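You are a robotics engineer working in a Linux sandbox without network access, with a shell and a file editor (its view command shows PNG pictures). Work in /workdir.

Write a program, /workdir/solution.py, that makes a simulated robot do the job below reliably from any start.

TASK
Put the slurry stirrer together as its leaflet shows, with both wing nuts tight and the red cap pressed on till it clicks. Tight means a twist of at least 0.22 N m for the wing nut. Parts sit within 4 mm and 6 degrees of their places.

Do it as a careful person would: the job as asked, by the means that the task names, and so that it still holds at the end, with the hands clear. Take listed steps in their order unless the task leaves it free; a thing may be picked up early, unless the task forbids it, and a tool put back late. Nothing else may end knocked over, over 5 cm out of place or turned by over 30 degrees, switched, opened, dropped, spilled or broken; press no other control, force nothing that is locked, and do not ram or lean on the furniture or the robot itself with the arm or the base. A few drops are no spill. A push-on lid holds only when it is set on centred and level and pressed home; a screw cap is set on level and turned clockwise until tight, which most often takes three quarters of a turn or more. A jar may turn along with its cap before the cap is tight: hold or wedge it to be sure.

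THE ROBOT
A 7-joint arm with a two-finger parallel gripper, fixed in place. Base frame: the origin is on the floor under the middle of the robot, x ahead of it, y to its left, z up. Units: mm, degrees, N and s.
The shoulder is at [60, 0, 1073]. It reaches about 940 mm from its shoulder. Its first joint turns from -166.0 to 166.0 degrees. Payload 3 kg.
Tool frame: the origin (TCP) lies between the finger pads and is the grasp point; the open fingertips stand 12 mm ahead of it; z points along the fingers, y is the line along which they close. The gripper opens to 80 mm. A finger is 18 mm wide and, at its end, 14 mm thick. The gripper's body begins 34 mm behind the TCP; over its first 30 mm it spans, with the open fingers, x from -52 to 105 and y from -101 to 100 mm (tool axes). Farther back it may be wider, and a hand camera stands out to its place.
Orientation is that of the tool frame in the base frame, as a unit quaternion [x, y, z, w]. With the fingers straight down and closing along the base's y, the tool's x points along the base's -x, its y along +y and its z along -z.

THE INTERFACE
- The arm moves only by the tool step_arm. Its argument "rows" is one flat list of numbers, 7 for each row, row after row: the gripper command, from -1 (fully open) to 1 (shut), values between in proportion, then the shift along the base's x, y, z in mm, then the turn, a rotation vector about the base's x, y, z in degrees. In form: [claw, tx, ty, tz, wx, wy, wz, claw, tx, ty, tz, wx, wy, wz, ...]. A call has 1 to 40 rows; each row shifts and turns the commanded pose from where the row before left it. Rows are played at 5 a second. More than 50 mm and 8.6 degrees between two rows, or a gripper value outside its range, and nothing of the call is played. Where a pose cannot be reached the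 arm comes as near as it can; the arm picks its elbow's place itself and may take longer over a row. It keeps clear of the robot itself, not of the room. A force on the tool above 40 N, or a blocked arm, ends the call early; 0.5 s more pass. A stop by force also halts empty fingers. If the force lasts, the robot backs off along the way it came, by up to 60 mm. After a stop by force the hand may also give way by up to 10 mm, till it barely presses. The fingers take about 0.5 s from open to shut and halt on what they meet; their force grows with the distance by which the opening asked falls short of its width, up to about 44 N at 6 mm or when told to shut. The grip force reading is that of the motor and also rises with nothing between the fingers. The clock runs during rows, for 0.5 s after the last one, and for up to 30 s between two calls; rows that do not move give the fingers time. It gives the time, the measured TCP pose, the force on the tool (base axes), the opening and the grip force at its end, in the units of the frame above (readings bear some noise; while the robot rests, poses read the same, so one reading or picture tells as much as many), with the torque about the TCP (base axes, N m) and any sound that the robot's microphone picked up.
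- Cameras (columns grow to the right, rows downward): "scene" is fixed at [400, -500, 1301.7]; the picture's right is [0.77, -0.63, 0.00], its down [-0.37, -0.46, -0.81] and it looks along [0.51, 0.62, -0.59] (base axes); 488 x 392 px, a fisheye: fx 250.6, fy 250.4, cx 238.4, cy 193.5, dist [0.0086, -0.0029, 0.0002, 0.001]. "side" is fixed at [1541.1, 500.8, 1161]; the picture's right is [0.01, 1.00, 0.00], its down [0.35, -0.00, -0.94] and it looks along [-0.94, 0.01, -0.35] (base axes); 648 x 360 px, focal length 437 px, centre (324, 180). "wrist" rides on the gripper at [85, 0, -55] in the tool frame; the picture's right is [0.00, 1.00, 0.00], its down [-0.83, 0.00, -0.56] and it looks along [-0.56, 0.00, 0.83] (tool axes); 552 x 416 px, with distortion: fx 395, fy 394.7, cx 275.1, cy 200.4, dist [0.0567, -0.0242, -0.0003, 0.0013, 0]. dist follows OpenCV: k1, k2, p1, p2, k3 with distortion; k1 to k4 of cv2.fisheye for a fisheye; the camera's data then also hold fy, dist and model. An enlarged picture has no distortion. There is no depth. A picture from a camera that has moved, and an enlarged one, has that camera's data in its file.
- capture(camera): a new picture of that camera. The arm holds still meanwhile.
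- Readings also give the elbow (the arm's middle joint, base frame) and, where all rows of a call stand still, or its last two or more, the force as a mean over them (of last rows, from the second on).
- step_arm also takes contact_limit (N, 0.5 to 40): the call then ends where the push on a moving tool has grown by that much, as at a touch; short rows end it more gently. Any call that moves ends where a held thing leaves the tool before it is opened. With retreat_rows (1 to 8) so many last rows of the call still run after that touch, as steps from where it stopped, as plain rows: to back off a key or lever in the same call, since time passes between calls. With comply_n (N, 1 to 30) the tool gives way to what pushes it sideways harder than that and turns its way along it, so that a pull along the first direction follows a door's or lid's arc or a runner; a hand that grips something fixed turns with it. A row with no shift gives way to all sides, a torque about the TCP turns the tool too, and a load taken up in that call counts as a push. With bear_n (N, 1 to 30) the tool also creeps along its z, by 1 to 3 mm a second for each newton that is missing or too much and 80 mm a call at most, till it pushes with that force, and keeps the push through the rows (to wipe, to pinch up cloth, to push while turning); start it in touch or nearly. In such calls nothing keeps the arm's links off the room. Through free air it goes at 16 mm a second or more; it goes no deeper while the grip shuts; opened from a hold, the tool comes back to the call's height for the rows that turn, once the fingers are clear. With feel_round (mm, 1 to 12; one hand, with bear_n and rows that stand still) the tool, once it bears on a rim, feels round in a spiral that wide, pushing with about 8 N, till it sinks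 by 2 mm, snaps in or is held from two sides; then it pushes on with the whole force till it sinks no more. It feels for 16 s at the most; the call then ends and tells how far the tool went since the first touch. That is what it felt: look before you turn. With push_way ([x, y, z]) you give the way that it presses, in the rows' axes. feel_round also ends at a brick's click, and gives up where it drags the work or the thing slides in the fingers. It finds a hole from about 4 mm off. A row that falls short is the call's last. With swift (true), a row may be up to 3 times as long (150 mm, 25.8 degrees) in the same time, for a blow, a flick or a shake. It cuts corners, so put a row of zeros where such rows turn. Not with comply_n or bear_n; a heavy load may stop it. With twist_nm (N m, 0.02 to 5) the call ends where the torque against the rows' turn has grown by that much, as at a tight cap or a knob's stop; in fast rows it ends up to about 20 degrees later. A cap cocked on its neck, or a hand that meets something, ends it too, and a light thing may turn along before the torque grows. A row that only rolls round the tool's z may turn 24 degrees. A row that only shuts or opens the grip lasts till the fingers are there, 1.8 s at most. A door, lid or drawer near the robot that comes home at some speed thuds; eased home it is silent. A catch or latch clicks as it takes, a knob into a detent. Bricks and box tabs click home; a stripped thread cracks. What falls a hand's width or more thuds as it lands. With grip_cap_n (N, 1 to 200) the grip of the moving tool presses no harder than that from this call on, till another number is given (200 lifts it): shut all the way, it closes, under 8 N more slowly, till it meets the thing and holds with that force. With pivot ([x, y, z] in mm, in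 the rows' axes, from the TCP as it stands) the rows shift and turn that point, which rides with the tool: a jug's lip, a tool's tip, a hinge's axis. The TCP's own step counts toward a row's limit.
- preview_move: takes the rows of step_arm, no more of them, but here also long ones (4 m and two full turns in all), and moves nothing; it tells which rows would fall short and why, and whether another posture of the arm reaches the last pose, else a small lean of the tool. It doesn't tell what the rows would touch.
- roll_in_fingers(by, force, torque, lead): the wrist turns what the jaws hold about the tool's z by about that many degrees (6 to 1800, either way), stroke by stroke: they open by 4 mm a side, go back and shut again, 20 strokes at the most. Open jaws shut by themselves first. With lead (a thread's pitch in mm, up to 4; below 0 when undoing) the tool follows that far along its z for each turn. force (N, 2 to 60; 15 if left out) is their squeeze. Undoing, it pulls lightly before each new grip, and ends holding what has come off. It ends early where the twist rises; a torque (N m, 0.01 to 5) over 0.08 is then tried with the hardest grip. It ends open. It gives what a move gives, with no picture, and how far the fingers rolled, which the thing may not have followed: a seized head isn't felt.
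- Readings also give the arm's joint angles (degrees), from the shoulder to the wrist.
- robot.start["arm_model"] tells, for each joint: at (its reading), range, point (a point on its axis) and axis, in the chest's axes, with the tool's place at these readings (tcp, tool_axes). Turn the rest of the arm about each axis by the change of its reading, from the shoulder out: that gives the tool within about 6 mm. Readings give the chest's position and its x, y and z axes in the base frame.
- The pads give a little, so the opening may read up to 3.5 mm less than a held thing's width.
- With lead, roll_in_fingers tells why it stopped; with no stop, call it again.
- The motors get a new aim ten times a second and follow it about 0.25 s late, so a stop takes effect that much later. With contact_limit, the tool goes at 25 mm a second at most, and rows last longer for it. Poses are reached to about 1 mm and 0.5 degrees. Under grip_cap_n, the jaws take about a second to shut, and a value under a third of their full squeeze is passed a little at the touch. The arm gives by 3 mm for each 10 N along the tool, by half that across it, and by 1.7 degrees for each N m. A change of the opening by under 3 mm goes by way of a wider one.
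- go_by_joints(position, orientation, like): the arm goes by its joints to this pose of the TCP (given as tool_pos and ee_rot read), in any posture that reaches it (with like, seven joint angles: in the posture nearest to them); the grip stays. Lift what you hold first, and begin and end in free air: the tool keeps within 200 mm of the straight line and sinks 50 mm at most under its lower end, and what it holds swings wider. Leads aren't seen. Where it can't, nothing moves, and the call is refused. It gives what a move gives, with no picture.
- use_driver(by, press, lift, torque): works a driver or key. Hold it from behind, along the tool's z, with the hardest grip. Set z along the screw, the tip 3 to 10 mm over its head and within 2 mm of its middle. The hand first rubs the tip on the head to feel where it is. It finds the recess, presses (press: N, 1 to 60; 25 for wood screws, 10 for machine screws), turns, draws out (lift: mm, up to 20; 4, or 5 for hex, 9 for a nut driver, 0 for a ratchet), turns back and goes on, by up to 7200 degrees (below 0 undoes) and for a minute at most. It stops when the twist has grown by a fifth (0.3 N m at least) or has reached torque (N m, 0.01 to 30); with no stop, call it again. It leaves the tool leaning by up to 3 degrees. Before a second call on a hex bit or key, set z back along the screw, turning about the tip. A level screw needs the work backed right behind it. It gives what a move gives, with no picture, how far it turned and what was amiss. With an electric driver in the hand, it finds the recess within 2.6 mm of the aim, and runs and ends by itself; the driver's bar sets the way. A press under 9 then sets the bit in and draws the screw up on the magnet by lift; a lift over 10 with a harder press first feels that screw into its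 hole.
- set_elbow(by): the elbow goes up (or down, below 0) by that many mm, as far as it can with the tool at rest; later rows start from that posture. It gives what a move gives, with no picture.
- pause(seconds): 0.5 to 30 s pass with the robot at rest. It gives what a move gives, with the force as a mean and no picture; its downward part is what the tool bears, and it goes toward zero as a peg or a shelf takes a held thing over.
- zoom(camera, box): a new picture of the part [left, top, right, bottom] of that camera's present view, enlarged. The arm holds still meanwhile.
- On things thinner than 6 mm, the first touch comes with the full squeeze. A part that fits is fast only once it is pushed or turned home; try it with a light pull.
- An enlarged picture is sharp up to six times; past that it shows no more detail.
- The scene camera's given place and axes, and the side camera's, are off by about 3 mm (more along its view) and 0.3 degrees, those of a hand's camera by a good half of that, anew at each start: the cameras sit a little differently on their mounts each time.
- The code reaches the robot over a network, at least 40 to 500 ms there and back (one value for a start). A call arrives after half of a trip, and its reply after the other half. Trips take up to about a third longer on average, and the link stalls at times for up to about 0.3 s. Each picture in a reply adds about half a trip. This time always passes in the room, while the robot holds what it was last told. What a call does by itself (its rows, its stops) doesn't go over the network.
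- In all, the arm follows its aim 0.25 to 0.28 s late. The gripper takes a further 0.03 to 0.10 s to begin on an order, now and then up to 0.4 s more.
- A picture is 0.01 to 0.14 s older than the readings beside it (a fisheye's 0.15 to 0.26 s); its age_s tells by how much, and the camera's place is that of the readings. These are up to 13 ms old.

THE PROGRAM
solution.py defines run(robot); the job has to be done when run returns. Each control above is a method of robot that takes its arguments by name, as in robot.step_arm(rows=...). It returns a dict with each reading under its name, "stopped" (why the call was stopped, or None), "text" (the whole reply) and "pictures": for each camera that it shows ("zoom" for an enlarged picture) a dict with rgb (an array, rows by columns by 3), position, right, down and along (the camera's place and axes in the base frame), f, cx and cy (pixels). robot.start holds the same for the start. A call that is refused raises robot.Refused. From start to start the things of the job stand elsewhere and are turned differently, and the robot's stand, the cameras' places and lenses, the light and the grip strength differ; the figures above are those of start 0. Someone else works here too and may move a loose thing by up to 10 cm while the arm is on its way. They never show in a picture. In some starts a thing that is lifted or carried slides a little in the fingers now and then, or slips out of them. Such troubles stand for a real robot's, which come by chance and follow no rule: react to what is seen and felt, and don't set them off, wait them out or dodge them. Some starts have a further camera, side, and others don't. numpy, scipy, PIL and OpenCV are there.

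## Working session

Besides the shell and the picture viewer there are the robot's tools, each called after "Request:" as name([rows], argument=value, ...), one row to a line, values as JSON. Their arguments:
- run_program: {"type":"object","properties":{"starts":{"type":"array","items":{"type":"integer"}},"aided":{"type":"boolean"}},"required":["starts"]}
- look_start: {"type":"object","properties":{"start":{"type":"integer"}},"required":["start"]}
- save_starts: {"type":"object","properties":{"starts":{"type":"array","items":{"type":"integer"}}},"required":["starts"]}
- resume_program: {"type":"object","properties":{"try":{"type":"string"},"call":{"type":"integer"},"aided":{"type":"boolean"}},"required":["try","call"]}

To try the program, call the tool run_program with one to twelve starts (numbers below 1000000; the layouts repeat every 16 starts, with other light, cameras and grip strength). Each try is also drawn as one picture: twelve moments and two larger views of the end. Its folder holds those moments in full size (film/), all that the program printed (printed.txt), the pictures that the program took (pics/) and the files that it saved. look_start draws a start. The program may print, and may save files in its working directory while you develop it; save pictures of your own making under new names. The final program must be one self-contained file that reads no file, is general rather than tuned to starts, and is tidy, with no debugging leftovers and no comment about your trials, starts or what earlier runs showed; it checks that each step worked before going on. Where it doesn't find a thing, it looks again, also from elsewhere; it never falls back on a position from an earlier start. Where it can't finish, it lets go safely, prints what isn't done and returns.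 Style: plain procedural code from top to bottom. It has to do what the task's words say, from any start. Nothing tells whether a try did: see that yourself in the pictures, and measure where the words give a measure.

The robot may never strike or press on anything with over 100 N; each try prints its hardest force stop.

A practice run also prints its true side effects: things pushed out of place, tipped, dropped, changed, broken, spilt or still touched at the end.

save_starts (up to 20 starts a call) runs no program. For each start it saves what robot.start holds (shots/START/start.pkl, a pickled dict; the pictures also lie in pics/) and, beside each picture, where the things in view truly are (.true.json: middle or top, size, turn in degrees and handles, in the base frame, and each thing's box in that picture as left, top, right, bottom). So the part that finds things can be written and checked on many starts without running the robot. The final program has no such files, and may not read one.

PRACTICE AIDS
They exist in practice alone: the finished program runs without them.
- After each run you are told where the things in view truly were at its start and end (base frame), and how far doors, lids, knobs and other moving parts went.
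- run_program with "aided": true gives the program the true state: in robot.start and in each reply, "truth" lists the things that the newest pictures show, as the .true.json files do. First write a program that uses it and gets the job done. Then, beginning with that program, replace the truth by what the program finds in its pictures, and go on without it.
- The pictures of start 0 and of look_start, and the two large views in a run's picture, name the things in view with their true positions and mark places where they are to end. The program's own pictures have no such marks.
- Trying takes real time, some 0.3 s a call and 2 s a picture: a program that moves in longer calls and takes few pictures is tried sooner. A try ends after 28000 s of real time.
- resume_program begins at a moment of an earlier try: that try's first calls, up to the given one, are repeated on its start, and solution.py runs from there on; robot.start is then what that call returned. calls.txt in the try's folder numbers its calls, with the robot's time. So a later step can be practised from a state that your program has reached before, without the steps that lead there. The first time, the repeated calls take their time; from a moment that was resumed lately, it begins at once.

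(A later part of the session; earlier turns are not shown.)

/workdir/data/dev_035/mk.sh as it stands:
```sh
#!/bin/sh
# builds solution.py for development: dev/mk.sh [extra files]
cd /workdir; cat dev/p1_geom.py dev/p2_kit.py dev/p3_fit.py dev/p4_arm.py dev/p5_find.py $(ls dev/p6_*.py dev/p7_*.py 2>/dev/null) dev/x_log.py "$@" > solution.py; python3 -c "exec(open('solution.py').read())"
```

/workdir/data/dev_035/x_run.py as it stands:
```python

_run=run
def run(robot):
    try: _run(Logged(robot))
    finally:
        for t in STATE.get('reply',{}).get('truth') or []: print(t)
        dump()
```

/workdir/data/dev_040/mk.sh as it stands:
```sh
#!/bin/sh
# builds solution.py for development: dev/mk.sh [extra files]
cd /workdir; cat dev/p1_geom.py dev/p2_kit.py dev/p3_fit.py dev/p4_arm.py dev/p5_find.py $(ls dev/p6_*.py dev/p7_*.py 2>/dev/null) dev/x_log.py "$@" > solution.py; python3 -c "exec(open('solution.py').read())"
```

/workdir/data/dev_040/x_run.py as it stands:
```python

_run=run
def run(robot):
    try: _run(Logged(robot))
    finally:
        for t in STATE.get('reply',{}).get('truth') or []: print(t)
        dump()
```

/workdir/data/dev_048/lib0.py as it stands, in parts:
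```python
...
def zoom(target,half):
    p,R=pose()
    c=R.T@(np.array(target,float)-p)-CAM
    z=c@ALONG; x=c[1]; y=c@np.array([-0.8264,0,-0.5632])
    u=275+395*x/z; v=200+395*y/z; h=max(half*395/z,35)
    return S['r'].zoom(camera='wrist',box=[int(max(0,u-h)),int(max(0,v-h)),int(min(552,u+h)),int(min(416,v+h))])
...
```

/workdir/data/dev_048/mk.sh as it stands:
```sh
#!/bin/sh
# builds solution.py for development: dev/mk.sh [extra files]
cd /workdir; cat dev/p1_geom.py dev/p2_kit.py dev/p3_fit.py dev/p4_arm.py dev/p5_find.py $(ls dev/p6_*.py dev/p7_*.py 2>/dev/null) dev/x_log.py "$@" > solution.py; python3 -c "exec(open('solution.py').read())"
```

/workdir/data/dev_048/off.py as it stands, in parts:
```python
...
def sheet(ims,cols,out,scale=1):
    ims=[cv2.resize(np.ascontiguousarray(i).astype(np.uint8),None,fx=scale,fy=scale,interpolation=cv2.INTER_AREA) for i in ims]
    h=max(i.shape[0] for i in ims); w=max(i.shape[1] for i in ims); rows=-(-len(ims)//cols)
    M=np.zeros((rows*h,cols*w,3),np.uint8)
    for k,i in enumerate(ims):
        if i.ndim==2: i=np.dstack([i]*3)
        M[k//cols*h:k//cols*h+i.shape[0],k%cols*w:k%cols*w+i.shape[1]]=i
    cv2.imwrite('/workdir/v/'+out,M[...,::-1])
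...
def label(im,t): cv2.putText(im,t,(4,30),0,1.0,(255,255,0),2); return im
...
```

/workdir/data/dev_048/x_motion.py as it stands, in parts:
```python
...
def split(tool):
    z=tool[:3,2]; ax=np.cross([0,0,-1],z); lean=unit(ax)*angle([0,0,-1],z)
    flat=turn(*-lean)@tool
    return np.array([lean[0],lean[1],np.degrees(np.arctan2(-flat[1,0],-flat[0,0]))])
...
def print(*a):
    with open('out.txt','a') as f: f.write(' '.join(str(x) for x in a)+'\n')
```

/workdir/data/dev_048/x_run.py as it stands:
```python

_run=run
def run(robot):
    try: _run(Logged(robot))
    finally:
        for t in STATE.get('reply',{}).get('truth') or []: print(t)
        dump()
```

View /workdir/runs/049_start315/film.png

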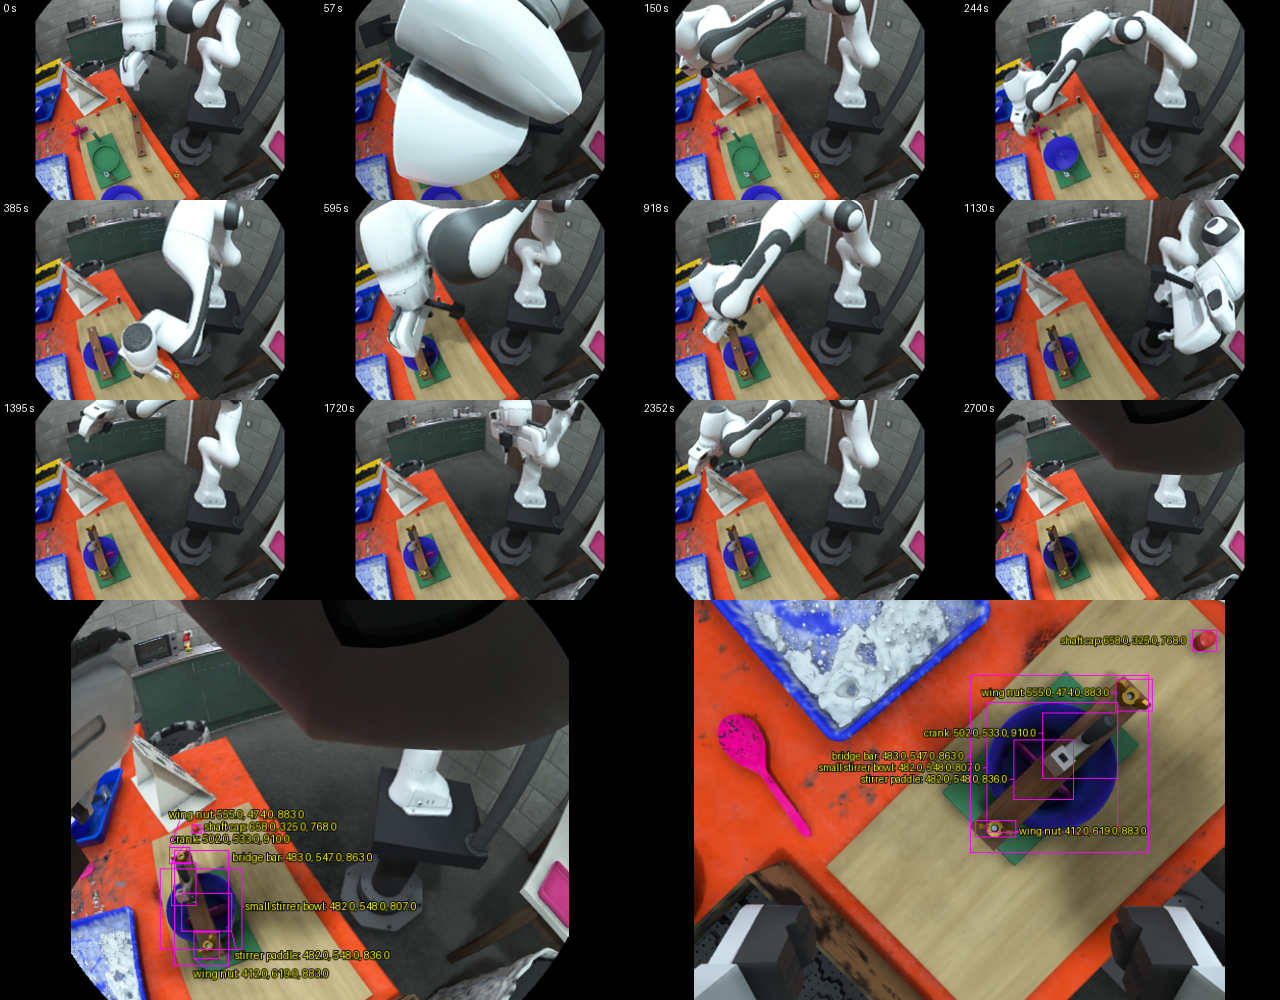

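```bash
cd /workdir && ls runs/049_start315/pics | grep png | awk -F_ '$1>=525 && $1<=570' | tr '\n' ' '; cat dev/x_log.py; cat dev/mkres.py; cat dev/mkexp.py; cat dev/off.py; cat dev/t_show.py
```

```text
# ---- development logging
import zlib, base64, pickle, sys, time as _time, builtins
np.set_printoptions(suppress=True,precision=2,linewidth=200)
LOG=[]; SEEN={}; CAP_CALLS=1400; JOINTS=[]
SNAP={}
def print(*a):
    if str(a[0]).startswith(('DONE','The ')) or (len(a)>1 and isinstance(a[1],str) and a[1]=='hold'): SNAP[STATE['robot'].n]=pickle.dumps({k:(np.float16(v) if k=='board' else v) for k,v in STATE.items() if k not in('robot','reply')})
    with open('out.txt','a') as f: f.write('%4d %4.0f '%(getattr(STATE.get('robot'),'n',0),STATE.get('reply',{}).get('time_s',0))+' '.join(('%.2f'%x if isinstance(x,(float,np.floating)) else str(x)) for x in a)+'\n')
class Logged:
    def __init__(s,robot):
        s.robot=robot; s.start=robot.start; s.n=0
        if 'wrist' not in (s.start.get('pictures') or {}): s.start=dict(s.start,pictures=robot.capture(camera='wrist')['pictures'])
    def __getattr__(s,n):
        if n!='Refused': s.n+=1
        if s.n>CAP_CALLS: raise RuntimeError('dev: too many calls')
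        return getattr(s.robot,n)
    def step_arm(s,**k):
        if s.n>CAP_CALLS: raise RuntimeError('dev: too many calls')
        s.n+=1; r=s.robot.step_arm(**k); JOINTS.append((s.n,r['time_s'],r['tool_pos'],r['joint angles'],r['elbow'],r['grip_width'],STATE['held'])); return r
    def zoom(s,**k):
        s.n+=1; r=s.robot.zoom(**k); p=r['pictures']['zoom']
        for t in r.get('truth') or []: SEEN[(t['name'],round(t['centre'][0]/15),round(t['centre'][1]/15))]=t
        f=sys._getframe(1); names=[]
        while f and len(names)<6: names.append(f.f_code.co_name); f=f.f_back
        LOG.append(dict(tag=tuple(n for n in names[1:] if not n.startswith('<')),png=cv2.imencode('.jpg',p['rgb'],[cv2.IMWRITE_JPEG_QUALITY,97,cv2.IMWRITE_JPEG_SAMPLING_FACTOR,cv2.IMWRITE_JPEG_SAMPLING_FACTOR_444])[1],pic={a:b for a,b in p.items() if a!='rgb'},jaws=STATE['reply']['grip_width'],t=STATE['reply']['time_s'],truth=r.get('truth'),
            state={k:(dict(STATE[k]) if isinstance(STATE.get(k),dict) else STATE.get(k)) for k in ('poses','seats','held','grip','mount','floor','gains')},n=s.n))
        return r
def dump():
    pickle.dump(dict(snap={k:zlib.compress(v) for k,v in SNAP.items()},joints=JOINTS,log=LOG,seen=list(SEEN.values()),state={k:v for k,v in STATE.items() if k not in('robot','reply')}),open('data.pkl','wb'))
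# mkres.py RUN CALL : builds a solution.py that goes on from a snapshot (DONE / trouble / hold) of an earlier dev run
import pickle,sys,base64,os,zlib
d=pickle.load(open(f'/workdir/runs/{sys.argv[1]}/data.pkl','rb')); print(sorted(d['snap']))
blob=base64.b64encode(d['snap'][int(sys.argv[2])]).decode(); troubled=len(sys.argv)>3
open('/tmp/x_res.py','w').write(f'''
def run(robot):
    STATE['tried']=[]; STATE['barred']=[]; STATE.update(pickle.loads(zlib.decompress(base64.b64decode({blob!r})))); STATE['board']=np.float32(STATE['board'])
    STATE['robot']=Logged(robot); note(robot.start); first={troubled}
    try:
        for name in ORDER:
            if name not in STATE['seats']:
                def step(troubled):
                    nonlocal first
                    troubled,first=troubled or first,False
                    return fit_part(name,troubled)
                persist(step, name)
    except Trouble as t: print('Stopping',t)
    finally: dump()
''')
os.system('/workdir/dev/mk.sh /tmp/x_res.py')
# mkexp.py RUN SNAPCALL LOGCALL body.py : builds a solution.py that restores a state and runs body(robot)
import pickle,sys,base64,os,zlib
d=pickle.load(open(f'/workdir/runs/{sys.argv[1]}/data.pkl','rb')); print(sorted(d['snap']))
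S=pickle.loads(zlib.decompress(d['snap'][int(sys.argv[2])]))
if int(sys.argv[3]):
    e=max((e for e in d['log'] if e['n']<=int(sys.argv[3])),key=lambda e:e['n']); print('log',e['n'],e['tag']); S.update(e['state'])
blob=base64.b64encode(zlib.compress(pickle.dumps(S))).decode()
open('/tmp/x_res.py','w').write(open(sys.argv[4]).read()+f'''
def run(robot):
    STATE['tried']=[]; STATE['barred']=[]; STATE.update(pickle.loads(zlib.decompress(base64.b64decode({blob!r})))); STATE['board']=np.float32(STATE['board'])
    STATE['robot']=Logged(robot); note(robot.start)
    try: experiment()
    except Trouble as t: print('Stopping',t)
    finally: dump()
''')
os.system('/workdir/dev/mk.sh /tmp/x_res.py')
"""Offline helpers: load(n) -> data with views."""
import pickle,sys,time,os
sys.path.insert(0,'/workdir')
for f in ('p1_geom','p2_kit','p3_fit','p4_arm','p5_find','p6_plan'):
    if os.path.exists(f'/workdir/dev/{f}.py'): exec(compile(open(f'/workdir/dev/{f}.py').read(),f,'exec'))
np.set_printoptions(suppress=True,precision=2,linewidth=200)
STATE.update(tried=[],overrun=0,mount=MOUNT,held=None,poses={},clutter=np.zeros((0,3)),bias=np.zeros(6))
def view_of(e):
    p=dict(e['pic']); p['rgb']=cv2.imdecode(e['png'],1)
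    c=shift(*p['position']); c[:3,:3]=Rotation.from_matrix(np.c_[p['right'],p['down'],p['along']]).as_matrix()
    v=make_view(p,c@inv(MOUNT),e['jaws']); v['raw']=p['rgb']; v['tag']=e['tag']; return v
def load(n): return pickle.load(open(f'/workdir/data/{n}.pkl','rb'))
def sheet(ims,cols,out,scale=1):
    ims=[cv2.resize(np.ascontiguousarray(i).astype(np.uint8),None,fx=scale,fy=scale,interpolation=cv2.INTER_AREA) for i in ims]
    h=max(i.shape[0] for i in ims); w=max(i.shape[1] for i in ims); rows=-(-len(ims)//cols)
    M=np.zeros((rows*h,cols*w,3),np.uint8)
    for k,i in enumerate(ims):
        if i.ndim==2: i=np.dstack([i]*3)
        M[k//cols*h:k//cols*h+i.shape[0],k%cols*w:k%cols*w+i.shape[1]]=i
    cv2.imwrite('/workdir/v/'+out,M[...,::-1])
def draw(v,model,pose,im=None,col=(0,255,255)):
    im=v['raw'].copy() if im is None else im
    P=inv(camera_of(v))@pose; pts,_=visible_edges(model,P,v,4)
    for u in pixels(v,apply(P,pts)): cv2.circle(im,(int(round(u[0])),int(round(u[1]))),1,col,-1)
    return im
def label(im,t): cv2.putText(im,t,(4,30),0,1.0,(255,255,0),2); return im
def restore(e):
    STATE.update({k:(dict(v) if isinstance(v,dict) else v) for k,v in e['state'].items()})
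def run_data(r): return pickle.load(open(f'/workdir/runs/{r}/data.pkl','rb'))
def snap(d,n):
    import zlib
    STATE.update(pickle.loads(zlib.decompress(d['snap'][n]))); STATE['board']=np.float32(STATE['board'])
def clmap(out='cl.png'):
    S=STATE['poses']['stand']; C=apply(inv(S),STATE['clutter']); im=np.zeros((600,1200,3),np.uint8)
    B=apply(inv(S),middles(np.argwhere((STATE['board']>0)&(STATE['board']<3))))
    for q in B: cv2.circle(im,(int(500+q[0]),int(280-q[1])),0,(90,90,90),-1)
    for q in C[np.argsort(C[:,2])]:
        cv2.circle(im,(int(500+q[0]),int(280-q[1])),1,tuple(int(c) for c in cv2.applyColorMap(np.uint8([[np.clip(q[2]*1.2,0,255)]]),cv2.COLORMAP_JET)[0,0]),-1)
    for k,p in STATE['poses'].items():
        for q in apply(inv(S)@p,KIT[k]['model']['points'][::7]): cv2.circle(im,(int(500+q[0]),int(280-q[1])),0,(255,255,255),-1)
    cv2.imwrite('/workdir/v/'+out,im)
# t_show.py out cols scale RUN:call[:name] ...   draws the logged zooms with all known models
exec(open('/workdir/dev/off.py').read())
ims=[]; cache={}
for a in sys.argv[4:]:
    r,n=a.split(':')[:2]
    if r not in cache: cache[r]=run_data(r)
    e=min(cache[r]['log'],key=lambda e:abs(e['n']-int(n))); restore(e); v=view_of(e); im=v['raw'].copy()
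    P=dict(STATE['poses'])
    if STATE['held']: P[STATE['held']]=v['tool']@STATE['grip']
    for k in a.split(':')[2:]:
        if k in P: draw(v,KIT[k]['model'],P[k],im)
    ims.append(label(im,'%s:%d %s'%(r[-2:],e['n'],e['tag'][0][:9])))
sheet(ims,int(sys.argv[2]),sys.argv[1],float(sys.argv[3]))
```

```bash
cd /workdir && ls runs/049_start315/pics | grep png | sed -n '1,6p;$p' | tr '\n' ' '; python3 - <<'E'
import re
L=open('/workdir/runs/049_start315/calls.txt').read().split('\n')
z=[int(l.split()[0]) for l in L if l.endswith('zoom')]
print(len(z)); print([(i+1,c) for i,c in enumerate(z) if 525<=c<=570])
E
ls runs/049_start315/pics | grep -c zoom.png
```

```text
000_scene.png 000_side.png 000_wrist.png 001_zoom.png 004_zoom.png 006_zoom.png 999_zoom.png 475
[(135, 525), (136, 526), (137, 528), (138, 529), (139, 535), (140, 542), (141, 545), (142, 547), (143, 549), (144, 550), (145, 561), (146, 562), (147, 564), (148, 565), (149, 567), (150, 569)]
475
```

```bash
cd /workdir && cat > dev/t_pics.py <<'E'
# t_pics.py out cols scale RUN call call ... : the program's own zooms of a run that has no dev log
exec(open('/workdir/dev/off.py').read())
import glob
r=sys.argv[4]; L=open(f'/workdir/runs/{r}/calls.txt').read().split('\n')
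z=[int(l.split()[0]) for l in L if l.endswith('zoom')]
F=sorted(glob.glob(f'/workdir/runs/{r}/pics/*zoom.png'),key=lambda f:int(os.path.basename(f).split('_')[0]))
ims=[label(cv2.imread(F[z.index(int(c))])[...,::-1].copy(),c) for c in sys.argv[5:]]
print([F[z.index(int(c))][-12:] for c in sys.argv[5:]])
sheet(ims,int(sys.argv[2]),sys.argv[1],float(sys.argv[3]))
E
python3 dev/t_pics.py a.png 4 0.6 049_start315 535 542 545 547 549 550 562 565
```

```text
['589_zoom.png', '596_zoom.png', '599_zoom.png', '601_zoom.png', '603_zoom.png', '604_zoom.png', '617_zoom.png', '620_zoom.png']
```

View /workdir/v/a.png

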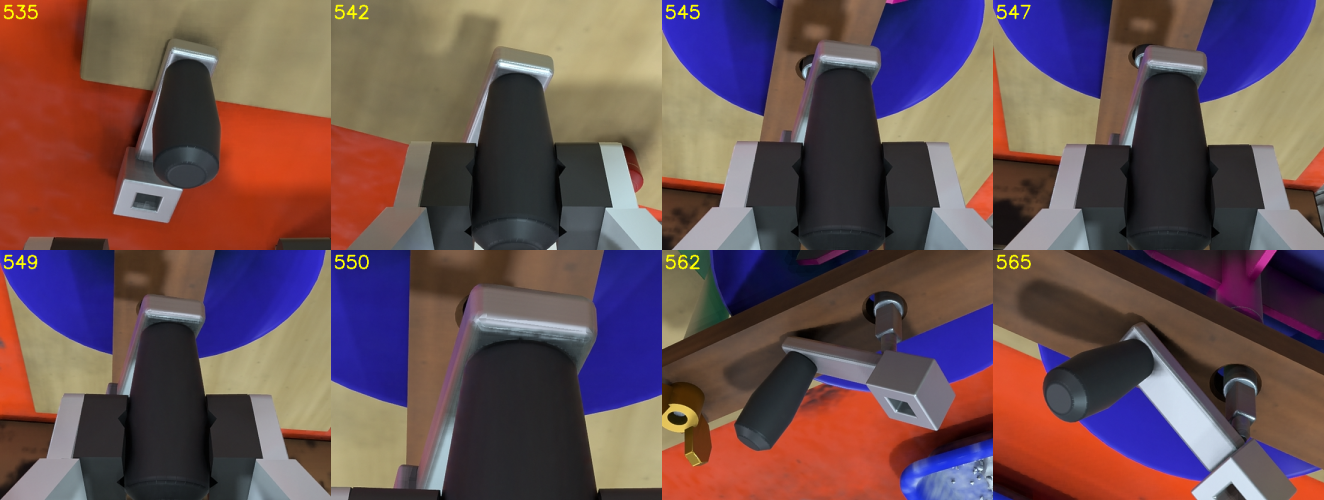

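```bash
cd /workdir && awk 'NR>=440' runs/049_start314/calls.txt | tr '\n' ';' | sed 's/ s step_arm/ m/g; s/ s zoom/ Z/g'; ls runs/049_start314/film
```

```text
440 764.0 m;441 766.4 m;442 767.7 m;443 769.9 m;444 771.0 m;445 773.4 m;446 774.4 m;447 776.5 m;448 777.5 m;449 779.8 m;450 781.2 m;451 783.3 m;452 785.2 m;453 787.4 m;454 789.1 m;455 791.5 m;456 792.6 m;457 794.8 m;458 795.7 m;459 797.9 m;460 799.0 m;461 801.5 m;462 802.9 m;463 805.1 m;464 806.3 m;465 808.4 m;466 809.5 m;467 810.7 m;468 811.9 m;469 813.0 m;470 814.2 m;471 815.3 m;472 816.5 m;473 818.4 m;474 819.5 m;475 820.7 m;476 823.2 m;477 824.4 m;478 827.1 m;479 828.3 m;480 828.4 Z;481 828.5 Z;482 831.6 m;483 831.7 Z;484 831.8 Z;485 832.8 s preview_move;486 834.3 m;487 837.4 m;488 846.0 m;489 849.5 m;490 849.6 Z;491 853.0 m;492 854.0 m;493 855.4 m;494 856.6 m;495 858.9 m;496 859.8 m;497 861.0 m;498 866.5 m;499 867.6 m;500 867.7 Z;501 867.8 Z;502 870.9 m;503 871.0 Z;504 871.1 Z;505 877.2 m;506 877.2 Z;507 878.4 m;508 878.5 Z;509 879.8 m;510 879.9 Z;511 883.9 m;512 883.9 Z;513 885.1 m;514 885.2 Z;515 886.4 m;516 886.4 Z;517 890.4 m;518 890.5 Z;519 891.7 m;520 891.7 Z;521 892.9 m;522 893.0 Z;523 896.0 m;524 896.0 Z;525 897.2 m;526 897.2 Z;527 898.4 m;528 898.5 Z;529 902.9 m;530 902.9 Z;531 906.8 m;532 906.9 Z;533 914.2 s preview_move;534 915.3 m;535 917.4 m;536 926.0 m;537 931.5 m;538 931.6 Z;539 932.6 m;540 936.0 m;541 936.9 m;542 938.3 m;543 939.5 m;544 941.8 m;545 942.0 Z;546 944.6 m;547 947.6 m;548 947.6 Z;549 948.5 Z;550 949.5 m;551 950.4 m;552 951.4 m;553 952.3 m;554 955.1 m;555 955.8 m;556 956.8 m;557 957.9 m;558 963.1 m;559 964.2 m;560 964.3 Z;561 964.4 Z;562 967.6 m;563 967.6 Z;564 967.7 Z;565 972.5 s preview_move;566 974.1 m;567 979.9 m;568 988.5 m;569 991.2 m;570 991.2 Z;571 992.2 m;572 993.4 m;573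 1001.5 m;574 1002.5 m;575 1002.5 Z;576 1002.6 Z;577 1005.8 m;578 1005.8 Z;579 1005.9 Z;580 1012.0 m;581 1012.0 Z;582 1013.2 m;583 1013.3 Z;584 1015.2 m;585 1015.3 Z;586 1020.0 m;587 1020.0 Z;588 1021.2 m;589 1021.3 Z;590 1022.6 m;591 1022.7 Z;592 1026.7 m;593 1026.7 Z;594 1027.9 m;595 1028.0 Z;596 1029.2 m;597 1029.2 Z;598 1031.8 m;599 1031.8 Z;600 1033.0 m;601 1033.1 Z;602 1034.3 m;603 1034.3 Z;604 1038.1 m;605 1038.1 Z;606 1042.0 m;607 1042.1 Z;608 1045.0 m;609 1045.0 Z;610 1049.4 m;611 1049.4 Z;612 1067.6 s preview_move;613 1068.7 m;614 1074.7 m;615 1083.3 m;616 1088.4 m;617 1088.5 Z;618 1089.6 m;619 1090.8 m;620 1094.4 m;621 1095.3 m;622 1095.4 Z;623 1095.5 Z;624 1098.7 m;625 1098.7 Z;626 1098.8 Z;627 1104.9 m;628 1105.0 Z;629 1106.2 m;630 1106.2 Z;631 1107.6 m;632 1107.6 Z;633 1111.6 m;634 1111.6 Z;635 1112.8 m;636 1112.9 Z;637 1114.1 m;638 1114.1 Z;639 1118.1 m;640 1118.2 Z;641 1119.3 m;642 1119.4 Z;643 1120.6 m;644 1120.6 Z;645 1123.6 m;646 1123.7 Z;647 1124.8 m;648 1124.9 Z;649 1126.1 m;650 1126.2 Z;651 1129.9 m;652 1130.0 Z;653 1133.8 m;654 1133.9 Z;655 1136.8 m;656 1136.8 Z;657 1144.5 s preview_move;658 1145.9 m;659 1150.2 m;660 1158.8 m;661 1163.9 m;662 1164.0 Z;663 1165.1 m;664 1168.5 m;665 1170.0 m;666 1170.8 m;667 1173.7 m;668 1173.9 Z;669 1176.9 m;670 1179.8 m;671 1181.3 m;672 1181.4 Z;673 1181.5 Z;674 1182.5 m;675 1183.5 m;676 1184.4 m;677 1185.4 m;678 1187.2 m;679 1188.0 m;680 1188.9 m;681 1189.9 m;682 1190.8 m;683 1191.8 m;684 1192.7 m;685 1193.7 m;686 1194.4 m;687 1195.4 m;688 1196.5 m;689 1200.7 m;690 1201.9 m;691 1201.9 Z;692 1202.0 Z;693 1205.2 m;694 1205.4 Z;695 1205.5 Z;00_0s.png
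01_43s.png
02_81s.png
03_125s.png
04_200s.png
05_277s.png
06_428s.png
07_589s.png
08_768s.png
09_898s.png
10_1068s.png
11_1206s.png
```

View /workdir/runs/049_start314/film.png

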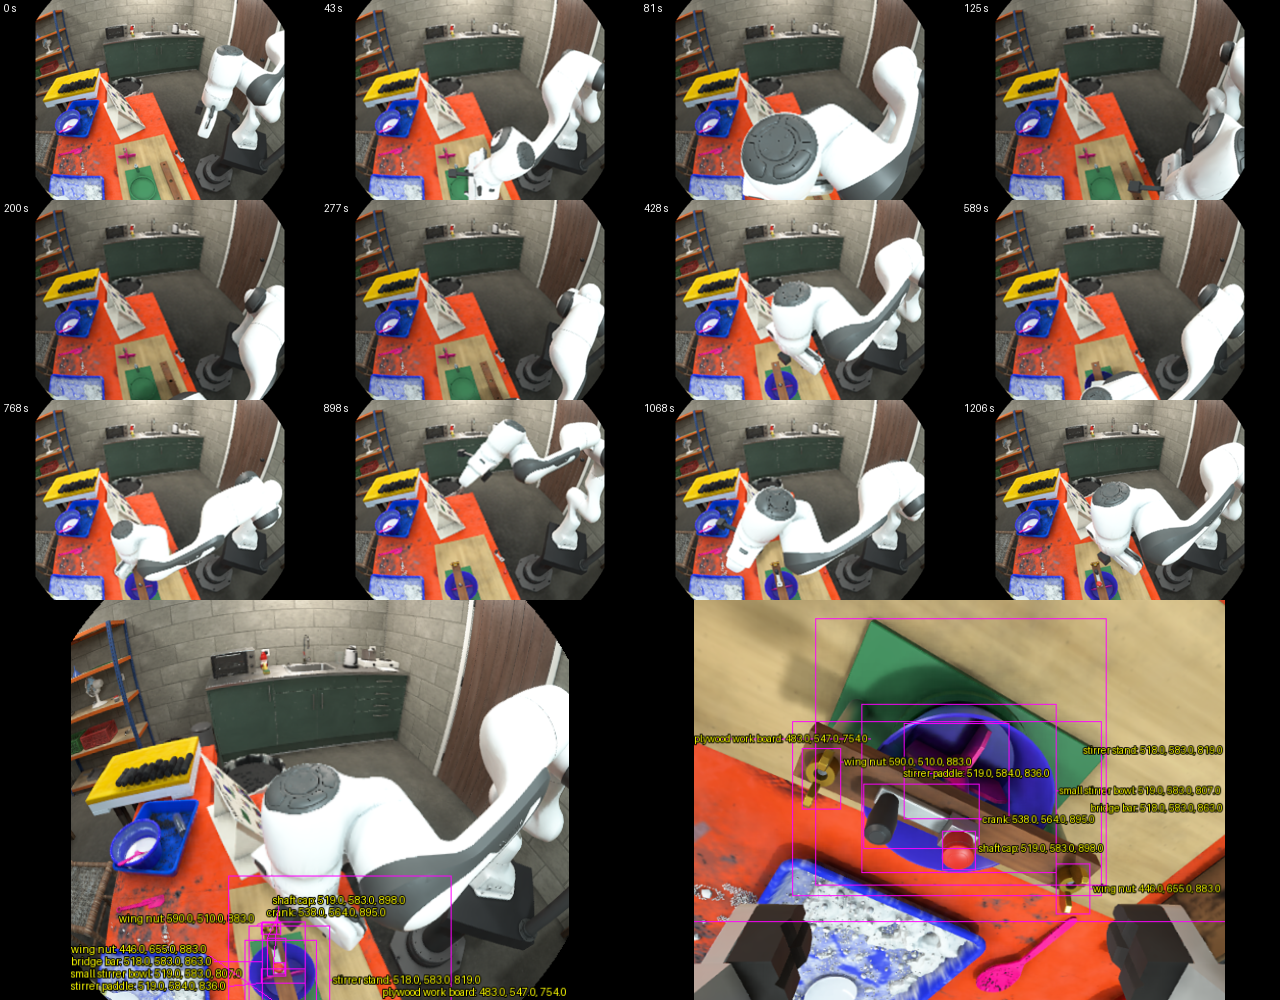

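```bash
cd /workdir && python3 dev/t_pics.py a.png 4 0.6 049_start314 490 538 545 570 607 611 617 662 && dev/mk.sh dev/x_run.py && sed -i 's/CAP_CALLS=1400/CAP_CALLS=760/' solution.py
```

```text
['540_zoom.png', '590_zoom.png', '597_zoom.png', '623_zoom.png', '661_zoom.png', '665_zoom.png', '672_zoom.png', '718_zoom.png']
```

View /workdir/v/a.png

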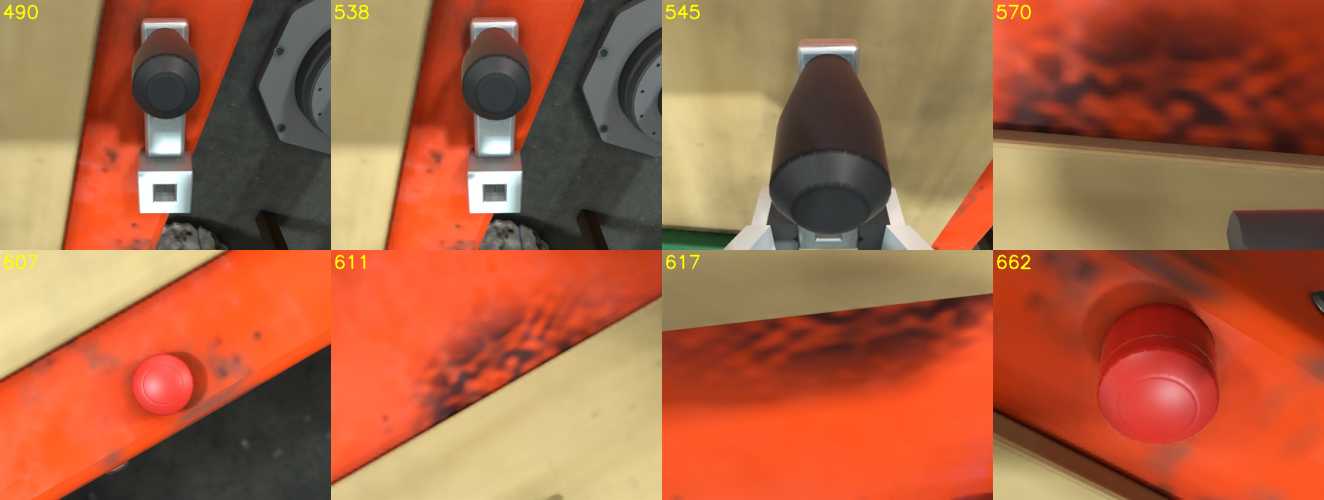

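Request:
run_program(starts=[314,315], aided=true)

```text
start 314: the program ran to its end; ended at 1158 s after 685 calls; force stops 0; side effects: none; picture: runs/050_start314/film.png
truly, at the start (base frame, mm): small stirrer bowl middle [365.0, 742.0, 795.0], turned -45.0 degrees; stirrer paddle middle [693.0, 468.0, 820.0], turned -137.0 degrees; bridge bar middle [412.0, 476.0, 766.0], turned -43.0 degrees; crank middle [434.0, 320.0, 773.0], turned -29.0 degrees; wing nut middle [319.0, 616.0, 772.0], turned 42.0 degrees; wing nut middle [217.0, 534.0, 759.0], turned -25.0 degrees; shaft cap middle [363.0, 390.0, 759.0], turned 1.0 degrees; plywood work board middle [483.0, 547.0, 754.0], turned -45.0 degrees
truly, at the end (base frame, mm): small stirrer bowl middle [520.0, 584.0, 807.0], turned -37.0 degrees; stirrer paddle middle [519.0, 583.0, 836.0], turned 130.0 degrees; bridge bar middle [519.0, 584.0, 863.0], turned -45.0 degrees; crank middle [537.0, 563.0, 895.0], turned -50.0 degrees; wing nut middle [447.0, 655.0, 883.0], turned 64.0 degrees; wing nut middle [592.0, 511.0, 883.0], turned -134.0 degrees; shaft cap middle [519.0, 583.0, 898.0], turned 41.0 degrees; stirrer stand middle [520.0, 583.0, 819.0], turned -45.0 degrees; plywood work board middle [483.0, 547.0, 754.0], turned -45.0 degrees

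start 315: the program ran to its end; ended at 900 s after 477 calls; force stops 0; side effects: none; picture: runs/050_start315/film.png
truly, at the start (base frame, mm): small stirrer bowl middle [330.0, 707.0, 795.0], turned -45.0 degrees; stirrer paddle middle [692.0, 471.0, 820.0], turned 137.0 degrees; bridge bar middle [386.0, 373.0, 766.0], turned -62.0 degrees; crank middle [584.0, 187.0, 780.0], turned 131.0 degrees; wing nut middle [293.0, 534.0, 772.0], turned 163.0 degrees; wing nut middle [170.0, 530.0, 763.0], turned 114.0 degrees; shaft cap middle [658.0, 325.0, 768.0], turned -20.0 degrees; plywood work board middle [448.0, 511.0, 754.0], turned -45.0 degrees; stirrer stand middle [483.0, 547.0, 819.0], turned -45.0 degrees
truly, at the end (base frame, mm): small stirrer bowl middle [482.0, 548.0, 807.0], turned 45.0 degrees; stirrer paddle middle [482.0, 548.0, 836.0], turned 47.0 degrees; bridge bar middle [482.0, 548.0, 863.0], turned -45.0 degrees; crank middle [501.0, 529.0, 895.0], turned -44.0 degrees; wing nut middle [411.0, 620.0, 883.0], turned -105.0 degrees; wing nut middle [554.0, 475.0, 883.0], turned 45.0 degrees; shaft cap middle [482.0, 548.0, 898.0], turned 152.0 degrees; stirrer stand middle [482.0, 548.0, 819.0], turned -45.0 degrees; plywood work board middle [447.0, 512.0, 754.0], turned -45.0 degrees
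```

```bash
cd /workdir && grep -n "crank\|cap \|find cap\|The \|   >" runs/050_start314/out.txt | cut -c1-230 | grep -v "contact\|twist" | head -120; echo; grep "crank" runs/050_start315/out.txt | cut -c1-230
```

```text
16:  79  132 crank score 0.59 colour True tilt 1
17:  79  132 find crank [403.47 329.24 768.83] 6 0.59
18:  81  136 find cap [691.87 577.04 768.83] 3 0.36
19:  83  138 find cap [682.7  591.3  768.83] 3 0.36
20:  87  145 cap score 0.45 colour True tilt 1
21:  87  145 find cap [364.26 391.84 768.83] 3 0.45
22:  87  145 find cap [695.68 683.52 768.83] 3 0.45
23:  89  150 find cap [263.57 807.81 768.83] 3 0.45
24:  89  150 find cap [521.21 819.28 768.83] 3 0.45
25:  89  150 find cap [598.44 787.94 768.83] 3 0.45
26:  89  150 find cap [493.84 895.89 768.83] 3 0.45
27:  91  155 cap score 0.44 colour True tilt 91
28:  91  155 find cap [691.87 577.04 768.83] 40 0.45
29:  93  169 cap score 0.42 colour True tilt 91
30:  93  169 find cap [682.7  591.3  768.83] 40 0.45
39: 115  228    > stopped in row 5: the force on the tool changed by as much as was asked; the commanded pose now lies on the row's line, as far along as the tool got |  [0.8, -0.3, 0.5] 7.60
52: 145  278    > stopped in row 17: the force on the tool changed by as much as was asked; the commanded pose now lies on the row's line, as far along as the tool got |  [0.5, -0.8, -0.8] 11.50
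90: 214  388    > stopped in row 12: the held thing left the tool; the commanded pose is now the measured one | : thud [0.1, -1.0, 0.8] 0.10
91: 214  388 The first nut: it slipped out of the fingers.
102: 261  474    > stopped in row 2: the force on the tool changed by as much as was asked; the commanded pose now lies on the row's line, as far along as the tool got |  [-0.6, 0.1, 0.9] 56.00
107: 268  489    > stopped in row 10: the force on the tool changed by as much as was asked; the commanded pose now lies on the row's line, as far along as the tool got |  [-0.7, 0.0, 0.4] 40.30
118: 296  545    > stopped in row 4: the force on the tool changed by as much as was asked; the commanded pose now lies on the row's line, as far along as the tool got |  [0.3, 0.4, 0.2] 41.50
141: 363  655    > stopped in row 8: the torque grew by the amount asked; the commanded pose is now the measured one |  [1.1, 0.4, -0.5] 16.00
153: 390  698    > stopped in row 2: the force on the tool changed by as much as was asked; the commanded pose now lies on the row's line, as far along as the tool got |  [-0.9, 0.7, 0.8] 55.80
158: 397  714    > stopped in row 10: the force on the tool changed by as much as was asked; the commanded pose now lies on the row's line, as far along as the tool got |  [-0.5, 0.8, 0.5] 40.20
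170: 424  771    > stopped in row 4: the force on the tool changed by as much as was asked; the commanded pose now lies on the row's line, as far along as the tool got |  [-1.9, -0.9, -2.0] 41.30
194: 491  881    > stopped in row 8: the torque grew by the amount asked; the commanded pose is now the measured one |  [0.6, -0.4, 1.0] 16.20
204: 511  902 crank hold 21.80 [-0.  0. 14.] cost 20.13 doubt 0 pick [ -1.   0. 151.] place [ -0.   0. 135.] at [ -2.  -0. 115.] tilt 0
205: 516  920 crank before the grasp [-0.3   0.5   0.04  0.54 -0.17  0.31] score 0.62
206: 518  924 crank reached, off by [-1.1   0.26  0.82 -0.16  0.12  0.01] [-0.6, -0.6, -0.1]
207: 519  926 crank grasp width 21.90 of 21.80 force 13.00 [-0.8, -0.4, 0.9]
208: 521  930    > stopped in row 7: the held thing left the tool; the commanded pose is now the measured one |  [3.1, -0.4, -2.9] 0.00
209: 521  930 The crank: it slipped out of the fingers.
216: 530  942 crank inspected at [ -1.59   1.13 116.94] tilt 1.05 yaw 1.05 score 0.10
217: 558  977 crank score 0.59 colour True tilt 1
218: 558  977 find crank [407.43 329.07 768.79] 6 0.59
219: 559  977 crank hold 21.80 [ 1. -0. 16.] cost 26.74 doubt 0 pick [  3.   7. 150.] place [  5.   5. 135.] at [ -1.  -0. 115.] tilt 0
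220: 564 1002 crank before the grasp [ 0.02  0.36 -0.37  0.63 -0.33  0.33] score 0.62
221: 566 1006 crank reached, off by [-0.32 -0.91 -0.65 -0.19  0.18 -0.06] [0.1, -0.2, 0.4]
222: 567 1007    > stopped in row 2: the force on the tool changed by as much as was asked; the commanded pose now lies on the row's line, as far along as the tool got |  [1.6, -0.1, 1.2] 35.40
223: 568 1008 crank grasp width 21.90 of 21.80 force 13.10 [0.2, -0.2, 0.8]
224: 570 1012 crank lifted 21.30 25.10 to [222. -50.  51.]
225: 571 1012 crank in hand [-0.75  2.45 -0.9  -1.59 -0.14 -2.24] score 0.35
226: 574 1018 crank in hand [ 0.61  2.39  0.14  0.04 -0.   -2.74] score 0.38
227: 580 1024    > stopped in row 4: the force on the tool changed by as much as was asked; the commanded pose now lies on the row's line, as far along as the tool got |  [0.0, 0.0, 0.3] 21.30
228: 580 1024 crank insert [0. 0.] short 24.53 off [ 0.08  0.56 24.53  0.15  0.34 -0.2 ] [0.0, 0.0, 0.3]
229: 582 1026    > stopped in row 3: the force on the tool changed by as much as was asked; the commanded pose now lies on the row's line, as far along as the tool got |  [0.2, 1.5, 0.3] 21.30
230: 582 1026 crank insert [1.6 0. ] short 24.83 off [ 1.68 -0.34 24.83 -0.02 -0.36  0.28] [0.2, 1.5, 0.3]
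231: 584 1028    > stopped in row 4: the force on the tool changed by as much as was asked; the commanded pose now lies on the row's line, as far along as the tool got |  [-0.9, -0.5, -0.4] 21.30
232: 584 1028 crank insert [-1.6  0. ] short 21.13 off [-2.02 -0.04 21.13  0.05  0.38 -0.2 ] [-0.9, -0.5, -0.4]
233: 586 1030    > stopped in row 2: the force on the tool changed by as much as was asked; the commanded pose now lies on the row's line, as far along as the tool got |  [0.1, 0.0, 1.5] 21.40
234: 586 1030 crank insert [0.8  1.39] short 24.73 off [ 1.08  1.96 24.73  0.33 -0.15  0.28] [0.1, 0.0, 1.5]
235: 588 1033    > stopped in row 6: the force on the tool changed by as much as was asked; the commanded pose now lies on the row's line, as far along as the tool got |  [-0.6, -1.1, 0.5] 21.40
236: 588 1033 crank insert [-0.8  -1.39] short 13.43 off [-1.62 -1.64 13.43 -0.35  0.07 -0.2 ] [-0.6, -1.1, 0.5]
237: 590 1035    > stopped in row 2: the force on the tool changed by as much as was asked; the commanded pose now lies on the row's line, as far along as the tool got |  [-2.7, -3.5, 1.1] 21.30
238: 590 1035 crank insert [-0.8   1.39] short 15.23 off [-1.22  0.16 15.23 -0.09  0.31  0.17] [-2.7, -3.5, 1.1]
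239: 592 1037    > stopped in row 3: the force on the tool changed by as much as was asked; the commanded pose now lies on the row's line, as far along as the tool got |  [-3.3, -4.1, 0.6] 21.30
240: 592 1037 crank insert [ 0.8  -1.39] short 16.13 off [-0.02 -0.34 16.13  0.28 -0.24  0.12] [-3.3, -4.1, 0.6]
241: 594 1039    > stopped in row 3: the force on the tool changed by as much as was asked; the commanded pose now lies on the row's line, as far along as the tool got |  [-2.1, -3.0, 0.8] 21.40
242: 594 1039 crank insert [3.2 0. ] short 16.33 off [ 1.58 -0.34 16.33 -0.06  0.44 -0.34] [-2.1, -3.0, 0.8]
243: 596 1042    > stopped in row 3: the force on the tool changed by as much as was asked; the commanded pose now lies on the row's line, as far along as the tool got |  [0.4, -0.9, 1.0] 21.40
244: 596 1042 crank insert [-3.2  0. ] short 14.63 off [-2.82 -0.14 14.63  0.23 -0.1   0.28] [0.4, -0.9, 1.0]
245: 598 1044    > stopped in row 2: the force on the tool changed by as much as was asked; the commanded pose now lies on the row's line, as far along as the tool got |  [-1.4, -4.2, 1.4] 21.30
246: 598 1044 crank insert [1.6  2.77] short 16.23 off [ 0.28  1.16 16.23 -0.72  0.11 -0.29] [-1.4, -4.2, 1.4]
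247: 600 1046    > stopped in row 4: the force on the tool changed by as much as was asked; the commanded pose now lies on the row's line, as far along as the tool got |  [-0.4, -0.3, -0.1] 21.30
248: 600 1046 crank insert [-1.6  -2.77] short 14.13 off [-0.82 -0.64 14.13  0.43 -0.17 -0.14] [-0.4, -0.3, -0.1]
249: 602 1048    > stopped in row 3: the force on the tool changed by as much as was asked; the commanded pose now lies on the row's line, as far along as the tool got |  [0.0, -3.2, -0.2] 21.30
250: 602 1048 crank insert [-1.6   2.77] short 15.23 off [-1.12  1.26 15.23 -0.04  0.4   0.32] [0.0, -3.2, -0.2]
251: 604 1050    > stopped in row 3: the force on the tool changed by as much as was asked; the commanded pose now lies on the row's line, as far along as the tool got |  [-1.5, -0.7, 1.3] 21.30
252: 604 1050 crank insert [ 1.6  -2.77] short 14.43 off [ 0.98 -1.54 14.43 -0.24 -0.24 -0.22] [-1.5, -0.7, 1.3]
253: 607 1054 crank in hand [ 0.37  0.29  0.5   0.09  0.68 -0.25] score 0.34
254: 613 1060    > stopped in row 6: the force on the tool changed by as much as was asked; the commanded pose now lies on the row's line, as far along as the tool got |  [-1.9, -2.3, 0.1] 21.30
255: 613 1060 crank insert [0. 0.] short 14.71 off [ 0.26 -0.56 14.71 -0.    0.28 -0.05] [-1.9, -2.3, 0.1]
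256: 615 1062    > stopped in row 2: the force on the tool changed by as much as was asked; the commanded pose now lies on the row's line, as far along as the tool got |  [-2.8, -3.8, 1.7] 21.30
257: 615 1062 crank insert [1.6 0. ] short 15.51 off [ 1.06 -0.56 15.51 -0.05  0.17  0.1 ] [-2.8, -3.8, 1.7]
258: 617 1064    > stopped in row 3: the force on the tool changed by as much as was asked; the commanded pose now lies on the row's line, as far along as the tool got |  [-0.2, -1.0, -0.8] 21.30
259: 617 1064 crank insert [-1.6  0. ] short 14.61 off [-0.94  0.14 14.61  0.23 -0.34  0.16] [-0.2, -1.0, -0.8]
260: 619 1066    > stopped in row 2: the force on the tool changed by as much as was asked; the commanded pose now lies on the row's line, as far along as the tool got |  [-1.0, -2.3, -1.2] 21.30
261: 619 1066 crank insert [0.8  1.39] short 17.91 off [-0.34  0.74 17.91  0.01  0.01  0.08] [-1.0, -2.3, -1.2]
262: 621 1069    > stopped in row 4: the force on the tool changed by as much as was asked; the commanded pose now lies on the row's line, as far along as the tool got |  [0.1, -0.8, -0.1] 21.30
263: 621 1069 crank insert [-0.8  -1.39] short 14.31 off [-0.14  0.04 14.31  0.01  0.01  0.08] [0.1, -0.8, -0.1]
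264: 623 1071    > stopped in row 3: the force on the tool changed by as much as was asked; the commanded pose now lies on the row's line, as far along as the tool got |  [-1.0, -1.4, -0.3] 21.30
265: 623 1071 crank insert [-0.8   1.39] short 15.71 off [-0.44  0.94 15.71 -0.01  0.04 -0.43] [-1.0, -1.4, -0.3]
266: 625 1073    > stopped in row 3: the force on the tool changed by as much as was asked; the commanded pose now lies on the row's line, as far along as the tool got |  [-0.5, -1.2, 0.7] 21.30
267: 625 1073 crank insert [ 0.8  -1.39] short 14.31 off [-0.04 -0.66 14.31  0.06  0.12  0.09] [-0.5, -1.2, 0.7]
268: 627 1075    > stopped in row 2: the force on the tool changed by as much as was asked; the commanded pose now lies on the row's line, as far along as the tool got |  [-5.3, -3.0, 0.8] 21.30
269: 627 1075 crank insert [3.2 0. ] short 15.21 off [ 1.36 -0.66 15.21 -0.6   0.04  0.21] [-5.3, -3.0, 0.8]
270: 629 1077    > stopped in row 4: the force on the tool changed by as much as was asked; the commanded pose now lies on the row's line, as far along as the tool got |  [-0.9, -0.4, -0.1] 21.30
271: 629 1077 crank insert [-3.2  0. ] short 13.61 off [-1.14 -0.26 13.61  0.41 -0.16 -0.2 ] [-0.9, -0.4, -0.1]
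272: 631 1079    > stopped in row 2: the force on the tool changed by as much as was asked; the commanded pose now lies on the row's line, as far along as the tool got |  [-3.2, -4.8, 0.0] 21.30
273: 631 1079 crank insert [1.6  2.77] short 16.41 off [ 0.36  1.44 16.41 -0.46  0.1   0.11] [-3.2, -4.8, 0.0]
274: 633 1082    > stopped in row 4: the force on the tool changed by as much as was asked; the commanded pose now lies on the row's line, as far along as the tool got |  [-1.0, 0.3, -0.7] 21.30
275: 633 1082 crank insert [-1.6  -2.77] short 12.91 off [-0.54 -1.66 12.91  0.22 -0.09  0.17] [-1.0, 0.3, -0.7]
276: 635 1084    > stopped in row 2: the force on the tool changed by as much as was asked; the commanded pose now lies on the row's line, as far along as the tool got |  [0.2, -4.2, -0.3] 21.30
277: 635 1084 crank insert [-1.6   2.77] short 15.71 off [-1.34  1.74 15.71  0.06 -0.14  0.07] [0.2, -4.2, -0.3]
278: 637 1086    > stopped in row 7: the force on the tool changed by as much as was asked; the commanded pose now lies on the row's line, as far along as the tool got |  [-0.5, 0.4, 0.3] 21.30
279: 637 1086 crank insert [ 1.6  -2.77] short -0.39 off [ 0.56 -3.16 -0.39  0.09  0.24 -0.16] [-0.5, 0.4, 0.3]
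286: 647 1099 crank inspected at [  0.12   0.92 114.39] tilt 3.24 yaw -4.86 score 0.61
287: 647 1099 DONE crank
288: 648 1099 cap hold 22 [ 0. -0. 16.] cost 14.71 doubt 0 pick [-0. -1. 76.] place [  0.   0. 115.] at [  1.   0. 132.] tilt 0
289: 653 1116 cap before the grasp [-0.49  0.19 -1.   -1.89  1.55 -0.67] score 0.49
290: 655 1121 cap reached, off by [ 0.37  0.46  0.67 -0.36 -0.24  0.15] [-0.4, -0.4, 0.3]
291: 656 1122 cap grasp width 21.10 of 22 force 12.20 [-1.1, -0.4, -0.9]
292: 658 1126 cap lifted 20.60 25.50 to [223. -50.  64.]
293: 659 1126 cap in hand [ 0.09 -0.37 -0.95 -0.43 -1.83  0.01] score 0.54
294: 663 1134 cap in hand [ 0.14  0.   -0.03 -0.02  0.69 -0.18] score 0.55
295: 664 1134 cap base paddle [ 1.02 -0.03  0.03  0.    0.   -0.19] 121 score 0.48
296: 669 1140    > stopped in row 6: the force on the tool changed by as much as was asked; the commanded pose now lies on the row's line, as far along as the tool got |  [-0.9, -0.2, 1.0] 20.60
297: 669 1140 cap insert [0. 0.] short -1.01 off [-0.4   0.44 -1.01  0.03 -0.21  0.16] [-0.9, -0.2, 1.0]
298: 674 1144    > None | : snap [-2.0, -1.9, 9.1] 20.60
299: 675 1145 cap pressed 6.00 [-3.5, -4.1, 11.7]
306: 685 1158     crank [-0.83 -0.3  -0.29 -0.5  -0.71  0.89] score 0.58
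307: 685 1158 cap inspected at [ -0.05  -0.54 130.33] tilt 1.78 yaw 85.62 score 0.58
309: 685 1158 The stirrer is put together.
313: 685 1158 {'name': 'crank', 'centre': [537.0, 563.0, 895.0], 'size': [76.0, 22.0, 46.0], 'yaw': -50.0, 'tilt': 2, 'foot_top_z': [871.0, 919.0]}

  77  148 crank score 0.64 colour True tilt 10
  77  148 find crank [592.85 178.89 768.75] 6 0.64
 407  759 crank hold 19 [55. -0. 36.] cost 50.81 doubt 0 pick [  7.   7. -34.] place [ -0.  -0. 152.] at [ -1.  -0. 114.] tilt 0
 412  778 crank before the grasp [ 1.68 -1.18 -1.51 -0.08  0.47  0.67] score 0.51
 415  785 crank reached, off by [ 0.91 -0.29 -0.74 -0.13 -0.11  0.18] [-0.2, 0.1, -0.8]
 416  787 crank grasp width 18.00 of 19 force 12.80 [0.3, -0.1, 0.7]
 418  790 crank lifted 17.50 21.90 to [ 205. -125.   95.]
 419  790 crank in hand [-0.15  1.57 -3.22 -0.02 -1.51 -1.5 ] score 0.37
 422  801 crank in hand [ 0.63  0.01 -0.06  0.59  0.59 -0.47] score 0.42
 423  801 crank base paddle [ 0.66 -0.04 -0.01  0.    0.    0.09] 86 score 0.52
 428  810 crank insert [0. 0.] short -1.50 off [ 1.15 -0.44 -1.5  -0.14 -0.16 -0.1 ] [-0.1, -0.3, 0.0]
 438  825 crank inspected at [ -0.6    0.05 114.39] tilt 2.68 yaw 1.04 score 0.48
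 438  825 DONE crank
 477  899     crank [-0.47 -0.09  0.11  0.33 -0.97  0.26] score 0.61
 477  899 {'name': 'crank', 'centre': [501.0, 529.0, 895.0], 'size': [76.0, 22.0, 46.0], 'yaw': -44.0, 'tilt': 2, 'foot_top_z': [871.0, 920.0]}
```

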